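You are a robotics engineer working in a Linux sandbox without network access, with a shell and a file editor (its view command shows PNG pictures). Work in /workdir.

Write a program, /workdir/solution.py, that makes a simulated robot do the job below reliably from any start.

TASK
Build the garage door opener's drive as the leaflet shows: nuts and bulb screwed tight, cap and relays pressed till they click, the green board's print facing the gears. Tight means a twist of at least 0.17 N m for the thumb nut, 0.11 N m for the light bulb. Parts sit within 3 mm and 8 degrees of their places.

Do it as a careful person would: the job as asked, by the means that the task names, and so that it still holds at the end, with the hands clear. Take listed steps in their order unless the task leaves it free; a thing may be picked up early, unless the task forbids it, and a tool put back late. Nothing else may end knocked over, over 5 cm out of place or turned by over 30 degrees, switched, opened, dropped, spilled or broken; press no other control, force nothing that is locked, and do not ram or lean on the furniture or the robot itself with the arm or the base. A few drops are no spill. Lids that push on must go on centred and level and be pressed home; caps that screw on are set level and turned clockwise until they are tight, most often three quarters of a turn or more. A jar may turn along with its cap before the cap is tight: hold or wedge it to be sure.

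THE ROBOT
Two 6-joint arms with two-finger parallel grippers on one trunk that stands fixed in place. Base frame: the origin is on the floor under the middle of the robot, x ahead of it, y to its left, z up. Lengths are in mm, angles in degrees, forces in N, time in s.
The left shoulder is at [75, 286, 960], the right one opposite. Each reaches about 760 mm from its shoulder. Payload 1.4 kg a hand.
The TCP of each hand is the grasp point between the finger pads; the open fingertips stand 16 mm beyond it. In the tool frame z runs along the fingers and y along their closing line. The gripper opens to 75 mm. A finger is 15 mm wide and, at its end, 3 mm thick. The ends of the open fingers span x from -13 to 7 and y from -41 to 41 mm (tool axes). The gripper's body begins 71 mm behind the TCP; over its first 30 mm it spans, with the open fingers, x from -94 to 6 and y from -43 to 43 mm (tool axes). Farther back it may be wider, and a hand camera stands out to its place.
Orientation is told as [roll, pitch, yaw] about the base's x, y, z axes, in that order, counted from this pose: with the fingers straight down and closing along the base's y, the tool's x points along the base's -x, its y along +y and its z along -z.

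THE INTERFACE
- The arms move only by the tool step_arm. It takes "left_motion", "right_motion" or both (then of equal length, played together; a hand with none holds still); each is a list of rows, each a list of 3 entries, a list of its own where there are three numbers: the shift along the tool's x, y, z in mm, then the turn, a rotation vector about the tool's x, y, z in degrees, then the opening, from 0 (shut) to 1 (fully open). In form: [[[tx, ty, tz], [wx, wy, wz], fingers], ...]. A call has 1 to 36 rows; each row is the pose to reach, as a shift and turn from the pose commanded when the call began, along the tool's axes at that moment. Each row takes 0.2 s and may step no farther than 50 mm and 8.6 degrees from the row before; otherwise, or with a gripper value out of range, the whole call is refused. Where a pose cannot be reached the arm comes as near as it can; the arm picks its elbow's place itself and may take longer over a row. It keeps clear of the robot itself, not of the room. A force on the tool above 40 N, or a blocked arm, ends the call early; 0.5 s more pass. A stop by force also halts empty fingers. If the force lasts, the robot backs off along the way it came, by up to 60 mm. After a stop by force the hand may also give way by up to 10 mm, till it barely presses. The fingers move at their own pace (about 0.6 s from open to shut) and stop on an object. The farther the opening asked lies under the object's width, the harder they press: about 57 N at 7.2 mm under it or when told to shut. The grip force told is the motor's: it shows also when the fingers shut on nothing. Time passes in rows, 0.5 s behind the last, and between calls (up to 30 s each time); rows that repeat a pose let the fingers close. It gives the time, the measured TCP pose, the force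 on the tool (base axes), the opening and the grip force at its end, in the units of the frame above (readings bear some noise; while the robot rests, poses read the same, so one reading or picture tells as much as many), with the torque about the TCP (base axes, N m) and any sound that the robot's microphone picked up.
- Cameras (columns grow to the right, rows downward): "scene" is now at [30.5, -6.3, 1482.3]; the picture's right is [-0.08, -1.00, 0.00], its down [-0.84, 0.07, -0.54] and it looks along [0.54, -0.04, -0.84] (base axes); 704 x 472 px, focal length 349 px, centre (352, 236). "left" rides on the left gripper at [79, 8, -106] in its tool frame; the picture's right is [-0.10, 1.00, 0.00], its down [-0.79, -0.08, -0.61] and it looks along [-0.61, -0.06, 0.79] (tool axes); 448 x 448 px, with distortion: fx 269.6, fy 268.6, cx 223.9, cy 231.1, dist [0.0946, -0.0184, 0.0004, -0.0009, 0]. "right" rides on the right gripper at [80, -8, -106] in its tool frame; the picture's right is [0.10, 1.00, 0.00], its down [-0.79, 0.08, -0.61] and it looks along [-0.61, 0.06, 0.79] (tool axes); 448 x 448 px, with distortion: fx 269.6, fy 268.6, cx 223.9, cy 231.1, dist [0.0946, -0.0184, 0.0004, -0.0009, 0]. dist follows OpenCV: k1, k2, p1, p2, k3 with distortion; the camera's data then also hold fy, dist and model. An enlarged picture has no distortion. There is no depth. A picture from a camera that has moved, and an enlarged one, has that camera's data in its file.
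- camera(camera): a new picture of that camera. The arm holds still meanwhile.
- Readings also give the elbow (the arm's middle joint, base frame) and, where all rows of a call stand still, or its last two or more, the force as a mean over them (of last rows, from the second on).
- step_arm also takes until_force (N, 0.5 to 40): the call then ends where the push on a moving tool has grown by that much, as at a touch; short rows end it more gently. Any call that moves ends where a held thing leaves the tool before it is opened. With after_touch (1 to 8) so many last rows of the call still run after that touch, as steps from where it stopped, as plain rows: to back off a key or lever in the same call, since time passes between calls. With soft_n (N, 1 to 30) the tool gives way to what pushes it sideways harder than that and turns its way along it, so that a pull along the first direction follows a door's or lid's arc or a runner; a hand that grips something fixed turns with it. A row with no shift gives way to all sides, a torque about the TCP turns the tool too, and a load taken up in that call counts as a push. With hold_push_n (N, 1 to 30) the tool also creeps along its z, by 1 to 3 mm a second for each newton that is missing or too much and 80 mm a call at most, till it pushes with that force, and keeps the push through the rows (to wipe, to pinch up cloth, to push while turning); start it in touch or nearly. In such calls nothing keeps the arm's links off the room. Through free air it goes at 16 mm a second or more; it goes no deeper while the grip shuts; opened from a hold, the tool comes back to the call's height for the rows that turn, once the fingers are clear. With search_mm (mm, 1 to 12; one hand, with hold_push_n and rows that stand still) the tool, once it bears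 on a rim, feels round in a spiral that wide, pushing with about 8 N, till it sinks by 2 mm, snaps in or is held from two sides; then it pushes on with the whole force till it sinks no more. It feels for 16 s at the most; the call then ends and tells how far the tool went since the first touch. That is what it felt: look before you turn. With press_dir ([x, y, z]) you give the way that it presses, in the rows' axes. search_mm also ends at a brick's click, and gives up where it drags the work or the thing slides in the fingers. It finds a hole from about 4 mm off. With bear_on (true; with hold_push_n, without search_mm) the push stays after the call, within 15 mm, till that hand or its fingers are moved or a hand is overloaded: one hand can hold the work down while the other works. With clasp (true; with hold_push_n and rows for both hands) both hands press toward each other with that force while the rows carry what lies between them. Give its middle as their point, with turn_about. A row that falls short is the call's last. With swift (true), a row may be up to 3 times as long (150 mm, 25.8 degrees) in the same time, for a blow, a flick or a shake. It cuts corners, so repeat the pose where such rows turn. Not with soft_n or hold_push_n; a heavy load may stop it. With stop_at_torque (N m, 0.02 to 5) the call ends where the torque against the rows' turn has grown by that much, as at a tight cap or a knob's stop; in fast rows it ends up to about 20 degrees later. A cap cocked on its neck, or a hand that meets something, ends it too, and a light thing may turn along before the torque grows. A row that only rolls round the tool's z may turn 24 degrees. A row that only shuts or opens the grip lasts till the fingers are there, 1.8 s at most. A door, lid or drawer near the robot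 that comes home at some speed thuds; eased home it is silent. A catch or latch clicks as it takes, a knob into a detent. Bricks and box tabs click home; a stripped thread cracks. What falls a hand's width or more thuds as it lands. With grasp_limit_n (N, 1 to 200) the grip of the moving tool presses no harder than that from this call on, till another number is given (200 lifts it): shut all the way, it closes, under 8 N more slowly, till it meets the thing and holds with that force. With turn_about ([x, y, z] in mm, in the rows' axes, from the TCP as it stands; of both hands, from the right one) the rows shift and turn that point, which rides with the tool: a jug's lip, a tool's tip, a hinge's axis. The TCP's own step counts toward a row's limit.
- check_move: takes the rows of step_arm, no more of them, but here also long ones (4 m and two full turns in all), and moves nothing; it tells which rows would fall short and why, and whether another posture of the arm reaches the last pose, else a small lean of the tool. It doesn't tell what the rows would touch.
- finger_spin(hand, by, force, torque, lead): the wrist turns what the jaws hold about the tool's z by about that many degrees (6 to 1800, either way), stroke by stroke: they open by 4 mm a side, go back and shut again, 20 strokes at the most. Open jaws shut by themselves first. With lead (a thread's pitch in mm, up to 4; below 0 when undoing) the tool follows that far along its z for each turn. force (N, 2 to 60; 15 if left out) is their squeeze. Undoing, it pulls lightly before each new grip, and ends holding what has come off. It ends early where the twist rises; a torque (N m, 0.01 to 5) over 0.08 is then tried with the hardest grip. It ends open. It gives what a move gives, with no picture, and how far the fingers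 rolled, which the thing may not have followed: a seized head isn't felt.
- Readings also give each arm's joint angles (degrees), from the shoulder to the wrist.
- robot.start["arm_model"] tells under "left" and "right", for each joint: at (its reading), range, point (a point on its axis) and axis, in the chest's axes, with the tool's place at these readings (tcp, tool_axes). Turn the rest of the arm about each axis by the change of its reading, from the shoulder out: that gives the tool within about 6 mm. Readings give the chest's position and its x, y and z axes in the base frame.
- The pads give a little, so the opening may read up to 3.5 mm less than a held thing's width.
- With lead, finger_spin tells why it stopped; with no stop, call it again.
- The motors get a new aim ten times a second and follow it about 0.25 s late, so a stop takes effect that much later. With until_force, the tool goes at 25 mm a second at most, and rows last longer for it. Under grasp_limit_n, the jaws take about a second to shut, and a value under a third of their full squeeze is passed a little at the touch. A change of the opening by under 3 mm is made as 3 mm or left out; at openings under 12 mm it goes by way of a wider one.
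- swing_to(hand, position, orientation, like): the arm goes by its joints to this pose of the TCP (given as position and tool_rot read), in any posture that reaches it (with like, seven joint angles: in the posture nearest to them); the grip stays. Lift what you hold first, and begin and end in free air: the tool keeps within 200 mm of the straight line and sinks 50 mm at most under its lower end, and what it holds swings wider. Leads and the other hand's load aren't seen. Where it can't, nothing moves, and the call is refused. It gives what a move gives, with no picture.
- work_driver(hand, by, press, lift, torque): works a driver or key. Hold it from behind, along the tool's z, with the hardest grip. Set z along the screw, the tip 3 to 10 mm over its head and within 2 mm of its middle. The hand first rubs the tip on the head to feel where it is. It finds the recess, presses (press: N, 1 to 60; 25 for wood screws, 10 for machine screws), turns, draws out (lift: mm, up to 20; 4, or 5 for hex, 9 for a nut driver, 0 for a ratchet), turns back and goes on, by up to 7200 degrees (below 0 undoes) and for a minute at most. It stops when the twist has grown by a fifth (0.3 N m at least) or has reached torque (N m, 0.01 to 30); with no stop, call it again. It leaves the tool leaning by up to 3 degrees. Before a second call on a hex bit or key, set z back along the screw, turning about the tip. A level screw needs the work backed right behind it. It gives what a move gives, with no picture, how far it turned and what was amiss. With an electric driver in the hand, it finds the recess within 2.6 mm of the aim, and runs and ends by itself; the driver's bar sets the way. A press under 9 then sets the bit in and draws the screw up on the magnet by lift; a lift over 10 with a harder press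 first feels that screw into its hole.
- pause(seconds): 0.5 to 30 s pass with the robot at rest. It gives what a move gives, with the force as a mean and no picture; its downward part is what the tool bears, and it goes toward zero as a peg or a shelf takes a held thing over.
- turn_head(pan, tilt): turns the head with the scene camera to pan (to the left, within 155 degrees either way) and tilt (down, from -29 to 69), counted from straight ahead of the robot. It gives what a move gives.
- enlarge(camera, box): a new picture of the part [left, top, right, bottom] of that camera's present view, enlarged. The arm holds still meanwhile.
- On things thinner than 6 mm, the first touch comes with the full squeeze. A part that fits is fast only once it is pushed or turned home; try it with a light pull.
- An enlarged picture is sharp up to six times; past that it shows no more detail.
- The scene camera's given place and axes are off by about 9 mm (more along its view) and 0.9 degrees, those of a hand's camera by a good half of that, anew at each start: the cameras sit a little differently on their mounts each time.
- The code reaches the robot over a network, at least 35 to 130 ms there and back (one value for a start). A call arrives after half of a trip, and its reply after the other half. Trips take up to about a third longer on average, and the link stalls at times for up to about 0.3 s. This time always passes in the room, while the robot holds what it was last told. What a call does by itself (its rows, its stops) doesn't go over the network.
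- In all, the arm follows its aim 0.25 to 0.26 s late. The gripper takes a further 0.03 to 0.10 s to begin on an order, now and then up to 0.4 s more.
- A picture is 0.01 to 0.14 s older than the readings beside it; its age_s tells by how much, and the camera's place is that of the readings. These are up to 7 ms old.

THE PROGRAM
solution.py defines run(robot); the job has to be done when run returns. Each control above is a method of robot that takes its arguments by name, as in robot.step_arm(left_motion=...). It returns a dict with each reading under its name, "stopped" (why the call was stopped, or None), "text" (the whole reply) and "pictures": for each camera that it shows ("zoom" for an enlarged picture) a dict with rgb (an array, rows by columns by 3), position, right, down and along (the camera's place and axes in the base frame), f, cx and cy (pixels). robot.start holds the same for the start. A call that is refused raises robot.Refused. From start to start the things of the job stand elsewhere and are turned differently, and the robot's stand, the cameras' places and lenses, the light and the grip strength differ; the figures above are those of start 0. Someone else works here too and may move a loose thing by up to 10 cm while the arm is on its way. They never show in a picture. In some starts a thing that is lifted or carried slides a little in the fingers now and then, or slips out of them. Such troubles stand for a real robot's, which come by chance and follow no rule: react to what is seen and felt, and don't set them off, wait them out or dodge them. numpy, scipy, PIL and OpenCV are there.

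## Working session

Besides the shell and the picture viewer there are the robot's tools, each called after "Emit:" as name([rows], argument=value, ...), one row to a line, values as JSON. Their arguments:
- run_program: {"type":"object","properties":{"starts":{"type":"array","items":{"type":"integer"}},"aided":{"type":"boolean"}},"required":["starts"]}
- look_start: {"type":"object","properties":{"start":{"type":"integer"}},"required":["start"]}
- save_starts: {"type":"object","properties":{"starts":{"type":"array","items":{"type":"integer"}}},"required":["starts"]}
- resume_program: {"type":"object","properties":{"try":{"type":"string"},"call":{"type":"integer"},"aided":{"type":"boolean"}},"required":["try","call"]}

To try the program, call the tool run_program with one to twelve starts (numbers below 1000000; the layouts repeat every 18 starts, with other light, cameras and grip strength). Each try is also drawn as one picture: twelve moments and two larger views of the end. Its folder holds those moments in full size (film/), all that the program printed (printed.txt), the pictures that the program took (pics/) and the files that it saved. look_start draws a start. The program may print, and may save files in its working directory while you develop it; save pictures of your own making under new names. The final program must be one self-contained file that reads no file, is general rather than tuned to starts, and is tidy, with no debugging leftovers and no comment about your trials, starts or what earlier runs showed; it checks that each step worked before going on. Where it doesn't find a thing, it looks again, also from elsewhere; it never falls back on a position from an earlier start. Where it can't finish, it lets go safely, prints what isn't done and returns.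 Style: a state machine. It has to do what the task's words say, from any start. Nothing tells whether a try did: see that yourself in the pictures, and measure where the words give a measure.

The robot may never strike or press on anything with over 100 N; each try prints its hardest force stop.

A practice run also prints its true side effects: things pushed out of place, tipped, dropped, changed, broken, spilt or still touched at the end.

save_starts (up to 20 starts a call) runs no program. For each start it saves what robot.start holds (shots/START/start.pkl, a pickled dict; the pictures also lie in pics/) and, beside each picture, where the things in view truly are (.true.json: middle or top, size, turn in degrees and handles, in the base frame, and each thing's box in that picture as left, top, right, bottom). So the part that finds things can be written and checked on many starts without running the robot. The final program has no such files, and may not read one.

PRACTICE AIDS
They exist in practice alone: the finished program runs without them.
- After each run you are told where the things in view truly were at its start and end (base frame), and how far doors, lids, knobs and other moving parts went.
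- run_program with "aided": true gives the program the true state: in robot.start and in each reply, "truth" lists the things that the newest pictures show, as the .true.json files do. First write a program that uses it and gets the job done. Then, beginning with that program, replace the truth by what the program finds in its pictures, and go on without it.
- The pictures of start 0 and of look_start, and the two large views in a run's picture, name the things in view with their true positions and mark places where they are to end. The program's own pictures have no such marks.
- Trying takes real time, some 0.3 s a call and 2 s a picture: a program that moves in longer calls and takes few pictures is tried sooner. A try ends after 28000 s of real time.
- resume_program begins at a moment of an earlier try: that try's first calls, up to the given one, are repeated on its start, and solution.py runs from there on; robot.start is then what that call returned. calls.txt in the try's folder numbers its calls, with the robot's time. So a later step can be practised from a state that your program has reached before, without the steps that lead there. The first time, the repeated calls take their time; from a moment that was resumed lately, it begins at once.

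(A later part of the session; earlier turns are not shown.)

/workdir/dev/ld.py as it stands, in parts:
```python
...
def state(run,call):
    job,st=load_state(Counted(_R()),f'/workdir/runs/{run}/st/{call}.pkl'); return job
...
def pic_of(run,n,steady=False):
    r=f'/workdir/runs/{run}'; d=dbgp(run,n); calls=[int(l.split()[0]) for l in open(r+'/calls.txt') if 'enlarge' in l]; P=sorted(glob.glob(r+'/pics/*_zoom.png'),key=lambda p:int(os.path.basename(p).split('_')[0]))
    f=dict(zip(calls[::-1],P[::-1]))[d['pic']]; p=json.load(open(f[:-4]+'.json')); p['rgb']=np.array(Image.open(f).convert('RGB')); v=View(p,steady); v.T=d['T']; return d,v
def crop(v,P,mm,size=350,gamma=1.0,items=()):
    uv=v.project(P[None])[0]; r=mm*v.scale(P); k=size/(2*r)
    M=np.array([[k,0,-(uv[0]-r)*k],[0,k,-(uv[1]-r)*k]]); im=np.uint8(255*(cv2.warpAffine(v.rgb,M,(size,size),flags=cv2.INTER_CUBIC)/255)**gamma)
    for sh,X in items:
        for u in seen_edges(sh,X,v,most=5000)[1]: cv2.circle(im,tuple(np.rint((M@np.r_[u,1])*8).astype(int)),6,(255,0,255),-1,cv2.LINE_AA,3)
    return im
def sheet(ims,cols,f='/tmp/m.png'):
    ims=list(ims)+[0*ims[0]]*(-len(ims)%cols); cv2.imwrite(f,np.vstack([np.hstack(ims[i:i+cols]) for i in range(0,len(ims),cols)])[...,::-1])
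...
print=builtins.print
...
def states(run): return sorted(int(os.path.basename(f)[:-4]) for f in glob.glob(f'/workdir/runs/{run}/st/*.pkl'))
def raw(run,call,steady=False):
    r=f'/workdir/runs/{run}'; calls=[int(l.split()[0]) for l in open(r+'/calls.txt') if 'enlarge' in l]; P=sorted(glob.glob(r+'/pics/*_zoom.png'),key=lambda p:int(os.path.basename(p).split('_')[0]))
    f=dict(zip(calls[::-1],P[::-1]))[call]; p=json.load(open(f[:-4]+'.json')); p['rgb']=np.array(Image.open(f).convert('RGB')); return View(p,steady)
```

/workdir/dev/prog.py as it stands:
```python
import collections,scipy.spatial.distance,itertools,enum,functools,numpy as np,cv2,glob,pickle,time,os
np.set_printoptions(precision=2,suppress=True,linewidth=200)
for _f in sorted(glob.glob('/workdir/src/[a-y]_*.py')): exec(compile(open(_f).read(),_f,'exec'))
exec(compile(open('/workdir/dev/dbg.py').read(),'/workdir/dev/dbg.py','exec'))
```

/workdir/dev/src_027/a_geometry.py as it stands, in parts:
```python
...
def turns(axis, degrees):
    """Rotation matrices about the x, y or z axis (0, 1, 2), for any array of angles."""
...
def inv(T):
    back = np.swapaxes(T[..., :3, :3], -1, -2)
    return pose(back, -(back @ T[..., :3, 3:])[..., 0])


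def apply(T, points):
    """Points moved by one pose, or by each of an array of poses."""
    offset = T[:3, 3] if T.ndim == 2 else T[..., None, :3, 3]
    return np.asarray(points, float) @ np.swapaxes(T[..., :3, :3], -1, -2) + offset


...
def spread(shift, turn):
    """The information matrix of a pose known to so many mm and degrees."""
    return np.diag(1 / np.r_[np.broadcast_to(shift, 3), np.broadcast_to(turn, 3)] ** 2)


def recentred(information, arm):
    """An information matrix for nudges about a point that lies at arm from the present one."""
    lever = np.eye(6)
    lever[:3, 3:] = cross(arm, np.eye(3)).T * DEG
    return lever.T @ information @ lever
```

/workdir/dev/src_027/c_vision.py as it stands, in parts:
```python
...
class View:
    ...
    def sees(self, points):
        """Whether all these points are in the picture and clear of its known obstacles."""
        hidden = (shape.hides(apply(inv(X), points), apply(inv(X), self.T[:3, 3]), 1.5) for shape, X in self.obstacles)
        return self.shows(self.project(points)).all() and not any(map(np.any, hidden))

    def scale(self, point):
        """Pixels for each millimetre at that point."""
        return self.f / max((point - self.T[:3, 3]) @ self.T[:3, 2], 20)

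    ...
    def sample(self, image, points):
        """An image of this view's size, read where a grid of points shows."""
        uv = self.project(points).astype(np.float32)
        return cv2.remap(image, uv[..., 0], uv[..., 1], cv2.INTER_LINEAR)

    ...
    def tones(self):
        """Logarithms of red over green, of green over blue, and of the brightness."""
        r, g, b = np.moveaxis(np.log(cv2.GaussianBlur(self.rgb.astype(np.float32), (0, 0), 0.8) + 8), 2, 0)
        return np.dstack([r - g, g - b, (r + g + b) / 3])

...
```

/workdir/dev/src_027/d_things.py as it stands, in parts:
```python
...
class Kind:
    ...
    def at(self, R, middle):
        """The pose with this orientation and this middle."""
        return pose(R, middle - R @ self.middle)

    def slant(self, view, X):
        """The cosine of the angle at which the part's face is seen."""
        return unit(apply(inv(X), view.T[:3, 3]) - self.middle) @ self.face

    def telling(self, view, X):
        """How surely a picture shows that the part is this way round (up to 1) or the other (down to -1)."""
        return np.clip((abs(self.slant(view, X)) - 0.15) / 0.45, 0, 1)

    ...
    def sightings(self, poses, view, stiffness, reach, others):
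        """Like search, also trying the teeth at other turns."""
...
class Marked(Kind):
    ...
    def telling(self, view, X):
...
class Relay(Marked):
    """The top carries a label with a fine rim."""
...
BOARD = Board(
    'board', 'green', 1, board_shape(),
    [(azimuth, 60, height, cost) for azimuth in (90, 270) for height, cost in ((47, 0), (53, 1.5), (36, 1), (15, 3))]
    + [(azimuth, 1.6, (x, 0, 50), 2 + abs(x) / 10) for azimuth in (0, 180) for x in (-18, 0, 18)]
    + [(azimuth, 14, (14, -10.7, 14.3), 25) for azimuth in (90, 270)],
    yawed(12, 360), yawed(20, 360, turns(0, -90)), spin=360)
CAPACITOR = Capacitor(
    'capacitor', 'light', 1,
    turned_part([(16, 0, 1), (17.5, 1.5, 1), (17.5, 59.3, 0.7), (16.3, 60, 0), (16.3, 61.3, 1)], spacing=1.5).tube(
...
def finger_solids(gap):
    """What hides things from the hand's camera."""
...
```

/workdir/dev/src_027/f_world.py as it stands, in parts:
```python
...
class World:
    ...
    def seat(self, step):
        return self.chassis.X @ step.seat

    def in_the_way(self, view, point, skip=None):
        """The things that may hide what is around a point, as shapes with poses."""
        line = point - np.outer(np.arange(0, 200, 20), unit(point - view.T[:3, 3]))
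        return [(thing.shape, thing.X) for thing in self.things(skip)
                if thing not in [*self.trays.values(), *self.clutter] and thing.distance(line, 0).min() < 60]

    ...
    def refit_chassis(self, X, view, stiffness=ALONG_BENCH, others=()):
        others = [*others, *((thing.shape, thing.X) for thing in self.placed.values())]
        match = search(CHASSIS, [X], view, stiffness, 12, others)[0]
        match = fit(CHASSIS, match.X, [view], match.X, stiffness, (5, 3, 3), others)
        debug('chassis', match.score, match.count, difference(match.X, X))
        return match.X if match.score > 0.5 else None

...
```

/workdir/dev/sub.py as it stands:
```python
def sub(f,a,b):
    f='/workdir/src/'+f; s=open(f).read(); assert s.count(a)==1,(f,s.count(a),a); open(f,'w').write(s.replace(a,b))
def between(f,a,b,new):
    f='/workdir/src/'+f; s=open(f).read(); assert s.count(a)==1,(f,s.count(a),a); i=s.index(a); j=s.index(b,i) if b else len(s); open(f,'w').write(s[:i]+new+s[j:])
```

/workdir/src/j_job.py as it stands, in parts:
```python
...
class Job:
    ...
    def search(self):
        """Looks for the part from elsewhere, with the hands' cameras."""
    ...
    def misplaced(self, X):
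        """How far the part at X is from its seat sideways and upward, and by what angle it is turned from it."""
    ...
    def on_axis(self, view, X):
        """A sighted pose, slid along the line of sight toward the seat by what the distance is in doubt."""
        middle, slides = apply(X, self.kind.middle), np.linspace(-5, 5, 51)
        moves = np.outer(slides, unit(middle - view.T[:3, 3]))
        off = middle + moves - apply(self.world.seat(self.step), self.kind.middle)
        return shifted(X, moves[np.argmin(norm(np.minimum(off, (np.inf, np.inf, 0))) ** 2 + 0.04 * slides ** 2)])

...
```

View /tmp/m.png

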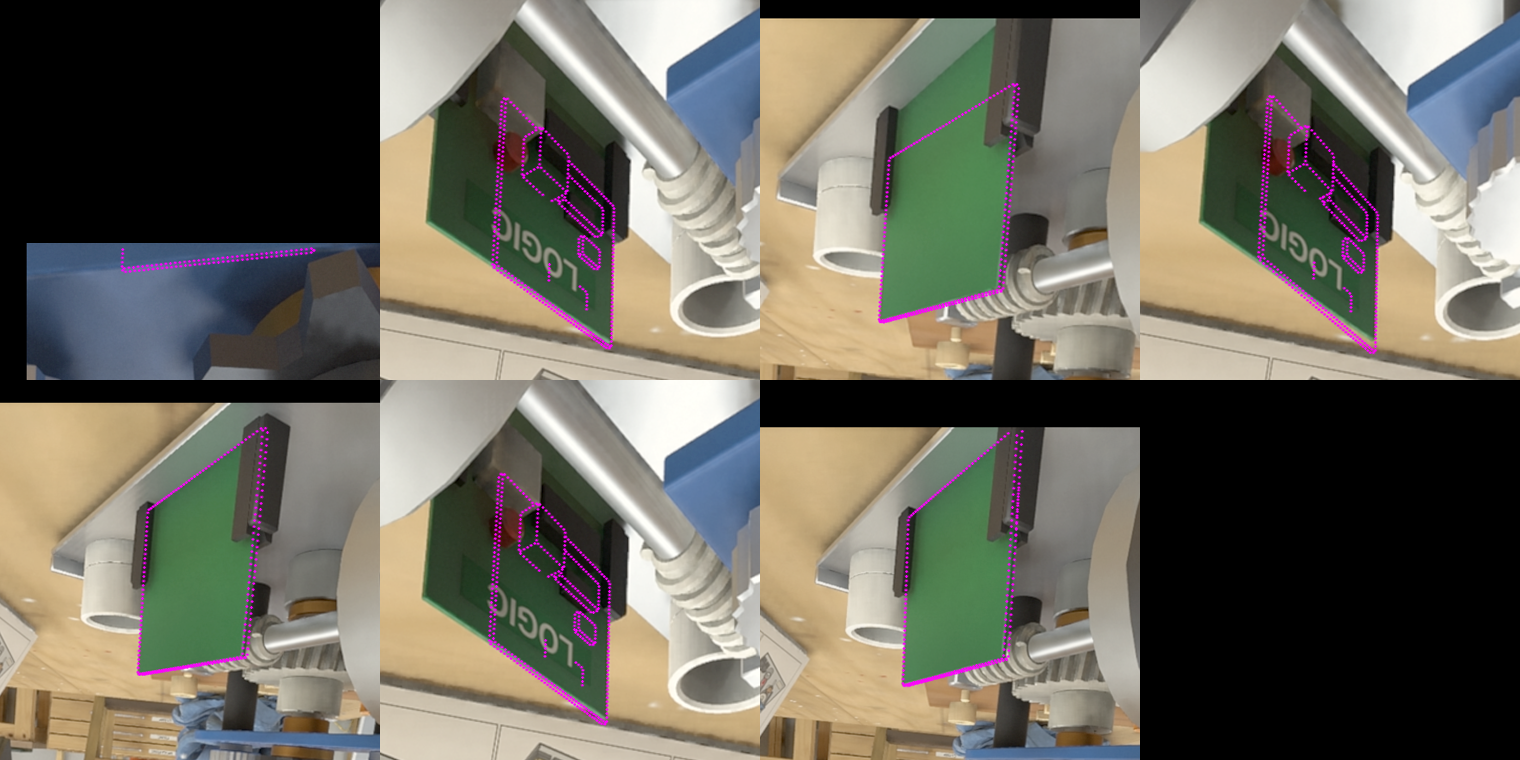

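```bash
cd /workdir/dev; export OMP_NUM_THREADS=1; python - <<'E'
from sub import *
between('d_things.py','''    def mark(self, view, X):
        redness, contrasts''','class Relay(Marked):','''    def contrast(self, view, X):
        """How much redder than their surroundings the pieces show; not a number if they are all hidden."""
        redness, contrasts = view.tones()[..., 0].copy(), []
        for (x, y, z), wide, high in self.PIECES:
            top = apply(X, (x, y, z) + 0.6 * self.PATCH * (wide, 0, high))
            around = apply(X, (x, -0.8, z) + self.PATCH * (wide + 3, 0, high + 3))
            if view.sees(top):
                contrasts.append(np.percentile(view.sample(redness, top[None]), 80)
                                 - np.percentile(view.sample(redness, around[None]), 25))
        return np.mean(contrasts) if contrasts else np.nan

    def mark(self, view, X):
        shown = np.nan_to_num((self.contrast(view, X) - 0.27) / 0.1)
        return shown if self.slant(view, X) > 0.5 else max(shown, 0.0)


''')
E
cat > /tmp/a.py <<'E'
from ld import *
import re
np.set_printoptions(precision=2,suppress=True,linewidth=200)
def levels(v,X):
    red=v.tones()[...,0].copy(); out=[]
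    for (x,y,z),w,h in BOARD.PIECES:
        top=apply(X,(x,y,z)+.6*BOARD.PATCH*(w,0,h)); around=apply(X,(x,-.8,z)+BOARD.PATCH*(w+3,0,h+3))
        out.append((np.percentile(v.sample(red,top[None]),(30,80))-np.percentile(v.sample(red,around[None]),25)) if v.sees(top) else [np.nan]*2)
    return np.array(out)
T=[BOARD.at(R,BOARD.middle) for R in turns(1,[0,90,180,270])]
rows=[]
for f in sorted(glob.glob('/workdir/runs/02[36]_*/log.txt')):
    r=f.split('/')[3]; L=open(f).read().split('\n'); on=False; job=None
    for i,l in enumerate(L):
        if re.match('[A-Z_]+ ',l):
            on=l.split()[1]=='board'; st=l.split()[0]
            if on and job is None:
                c0=int(l.split('call=')[1].split()[0]); job=state(r,min(states(r),key=lambda c:abs(c-c0)))
        m=re.search(r'#(\d+) sight . ([\d.]+) (\d+)',l)
        if on and m and ('mark' in L[i+1] or st=='VERIFY'):
            d,v=pic_of(r,int(m[1])); X=d['X']
            if BOARD.slant(v,X)<0: X=X@BOARD.flip
            w=job.world; b=[t for t in w.loose if t.kind is BOARD]
            v.obstacles=w.in_the_way(v,apply(X,BOARD.middle),b[0] if b else None)+[(finger_solids(d['gap']),d['tool'])]
            rows.append((r,int(m[1]),st,BOARD.slant(v,X),np.array([levels(v,X@t) for t in T])))
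pickle.dump(rows,open('/tmp/board2.pkl','wb'))
import warnings; warnings.simplefilter('ignore')
for name,k in (('p30',0),('p80',1)):
    C=np.array([np.nanmean(r[4][...,k],1) for r in rows]); ok=np.array([r[3]>.45 and np.isfinite(r[4][0,:,0]).sum()>2 for r in rows]); front=np.array([np.nanmean(r[4][0,:,1])>.3 for r in rows])
    print(name,'front',(ok&front).sum(),'right',np.nanpercentile(C[ok&front,0],[0,5,50,100]),'others',np.nanpercentile(np.nanmax(C[ok&front,1:],1),[0,50,95,100]),'lead',np.nanpercentile(C[ok&front,0]-np.nanmax(C[ok&front,1:],1),[0,2,10,50]))
    print('   back',(ok&~front).sum(),np.nanpercentile(np.nanmax(C[ok&~front],1),[50,95,100]))
E
PYTHONPATH=$PYTHONPATH:. python /tmp/a.py &
cat > /tmp/b.py <<'E'
from ld import *
import re
np.set_printoptions(precision=1,suppress=True,linewidth=200)
ims=[]
for f in sorted(glob.glob('/workdir/runs/026_*/log.txt')):
    r=f.split('/')[3]; L=open(f).read(); calls=[int(l.split()[0]) for l in open(f.replace('log','calls')) if 'enlarge' in l]
    job=state(r,int(re.search(r'CARRY board t=\d+ call=(\d+)',L)[1])); w=job.world; out=[r]
    for name in ('board','capacitor'):
        c=int(re.search(rf'LOCATE {name} t=\d+ call=(\d+)',L)[1]); c=[k for k in calls if k>c][2]
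        v=raw(r,c,True); v.T=w.correction@v.T
        ch=w.refit_chassis(w.chassis.X,v); v.T=w.chassis.X@inv(ch)@v.T
        X=w.seat(job.step); mid=apply(X,BOARD.middle); v.obstacles=w.in_the_way(v,mid)
        k=BOARD.sightings([X],v,recentred(spread(2.5,2),X[:3,3]-mid),8*v.scale(mid),v.obstacles)[0]
        out+=[name,round(k.score,2),int(k.count),'tell',round(float(BOARD.telling(v,k.X)),2),'con',round(float(BOARD.contrast(v,k.X)),2),np.array(job.misplaced(job.on_axis(v,k.X))),'|']
    print(*out,round(v.scale(mid),2)); ims.append(crop(v,mid,55,260,.8,[(BOARD.shape,k.X)]))
sheet(ims,6)
E
PYTHONPATH=$PYTHONPATH:. python /tmp/b.py; wait
```

```text
026_start65 board 0.26 191 tell -0.8 con 0.0 [ 8.2 -4.2  0.9] | capacitor 0.73 252 tell 1.0 con 0.96 [ 1.  -0.3  1.5] | 1.87
026_start67 board 0.29 252 tell -0.8 con 0.01 [ 4.1 -1.   3.5] | capacitor 0.68 232 tell 1.0 con 0.87 [ 0.8 -0.2  0.5] | 2.05
026_start69 board 0.0 0 tell -0.8 con 0.01 [0. 0. 0.] | capacitor 0.71 221 tell 1.0 con 0.94 [ 0.3 -0.4  1.3] | 1.83
026_start70 board 0.31 233 tell -0.73 con 0.0 [ 8.2 -4.4  2.8] | capacitor 0.71 247 tell 0.85 con 0.53 [ 0.5 -0.3  1.4] | 1.5
026_start71 board 0.22 261 tell -0.77 con 0.01 [ 4.4 -1.   1.8] | capacitor 0.71 242 tell 0.99 con 0.91 [ 0.2 -0.2  0.9] | 1.93
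026_start72 board 0.26 280 tell -0.75 con 0.01 [ 4.9 -1.6  0.8] | capacitor 0.72 249 tell 0.9 con 0.56 [ 0.8 -0.1  1.2] | 1.55
026_start77 board 0.28 182 tell -0.8 con 0.02 [ 5.7 -2.7  4.1] | capacitor 0.72 223 tell 1.0 con 1.03 [ 0.7 -0.2  1.3] | 1.86
026_start78 board 0.18 221 tell -0.8 con 0.0 [ 4.6 -1.3  0.8] | capacitor 0.72 215 tell 1.0 con 0.95 [ 0.3 -0.3  1.1] | 1.82
026_start79 board 0.26 240 tell -0.79 con 0.01 [ 4.4 -1.8  2.6] | capacitor 0.71 239 tell 0.97 con 0.72 [ 0.5 -0.4  1.2] | 1.53
026_start82 board 0.19 243 tell -0.8 con 0.0 [3.7 2.8 7. ] | capacitor 0.66 248 tell 1.0 con 0.93 [ 0.4 -0.2  0.5] | 1.87
026_start84 board 0.13 249 tell -0.77 con 0.01 [8.  2.5 3.2] | capacitor 0.69 221 tell 1.0 con 0.65 [ 0.5 -0.3  0.4] | 1.98
026_start86 board 0.36 200 tell -0.8 con 0.0 [ 8.3 -5.8  3.4] | capacitor 0.69 236 tell 1.0 con 0.85 [ 0.3 -0.2  1.3] | 1.89
p30 front 89 right [0.36 0.47 0.67 0.78] others [0.24 0.45 0.51 0.55] lead [-0.01  0.12  0.16  0.23]
   back 35 [0.05 0.13 0.14]
p80 front 89 right [0.48 0.61 0.77 0.9 ] others [0.44 0.62 0.72 0.85] lead [-0.07 -0.04  0.06  0.18]
   back 35 [0.09 0.21 0.3 ]
```

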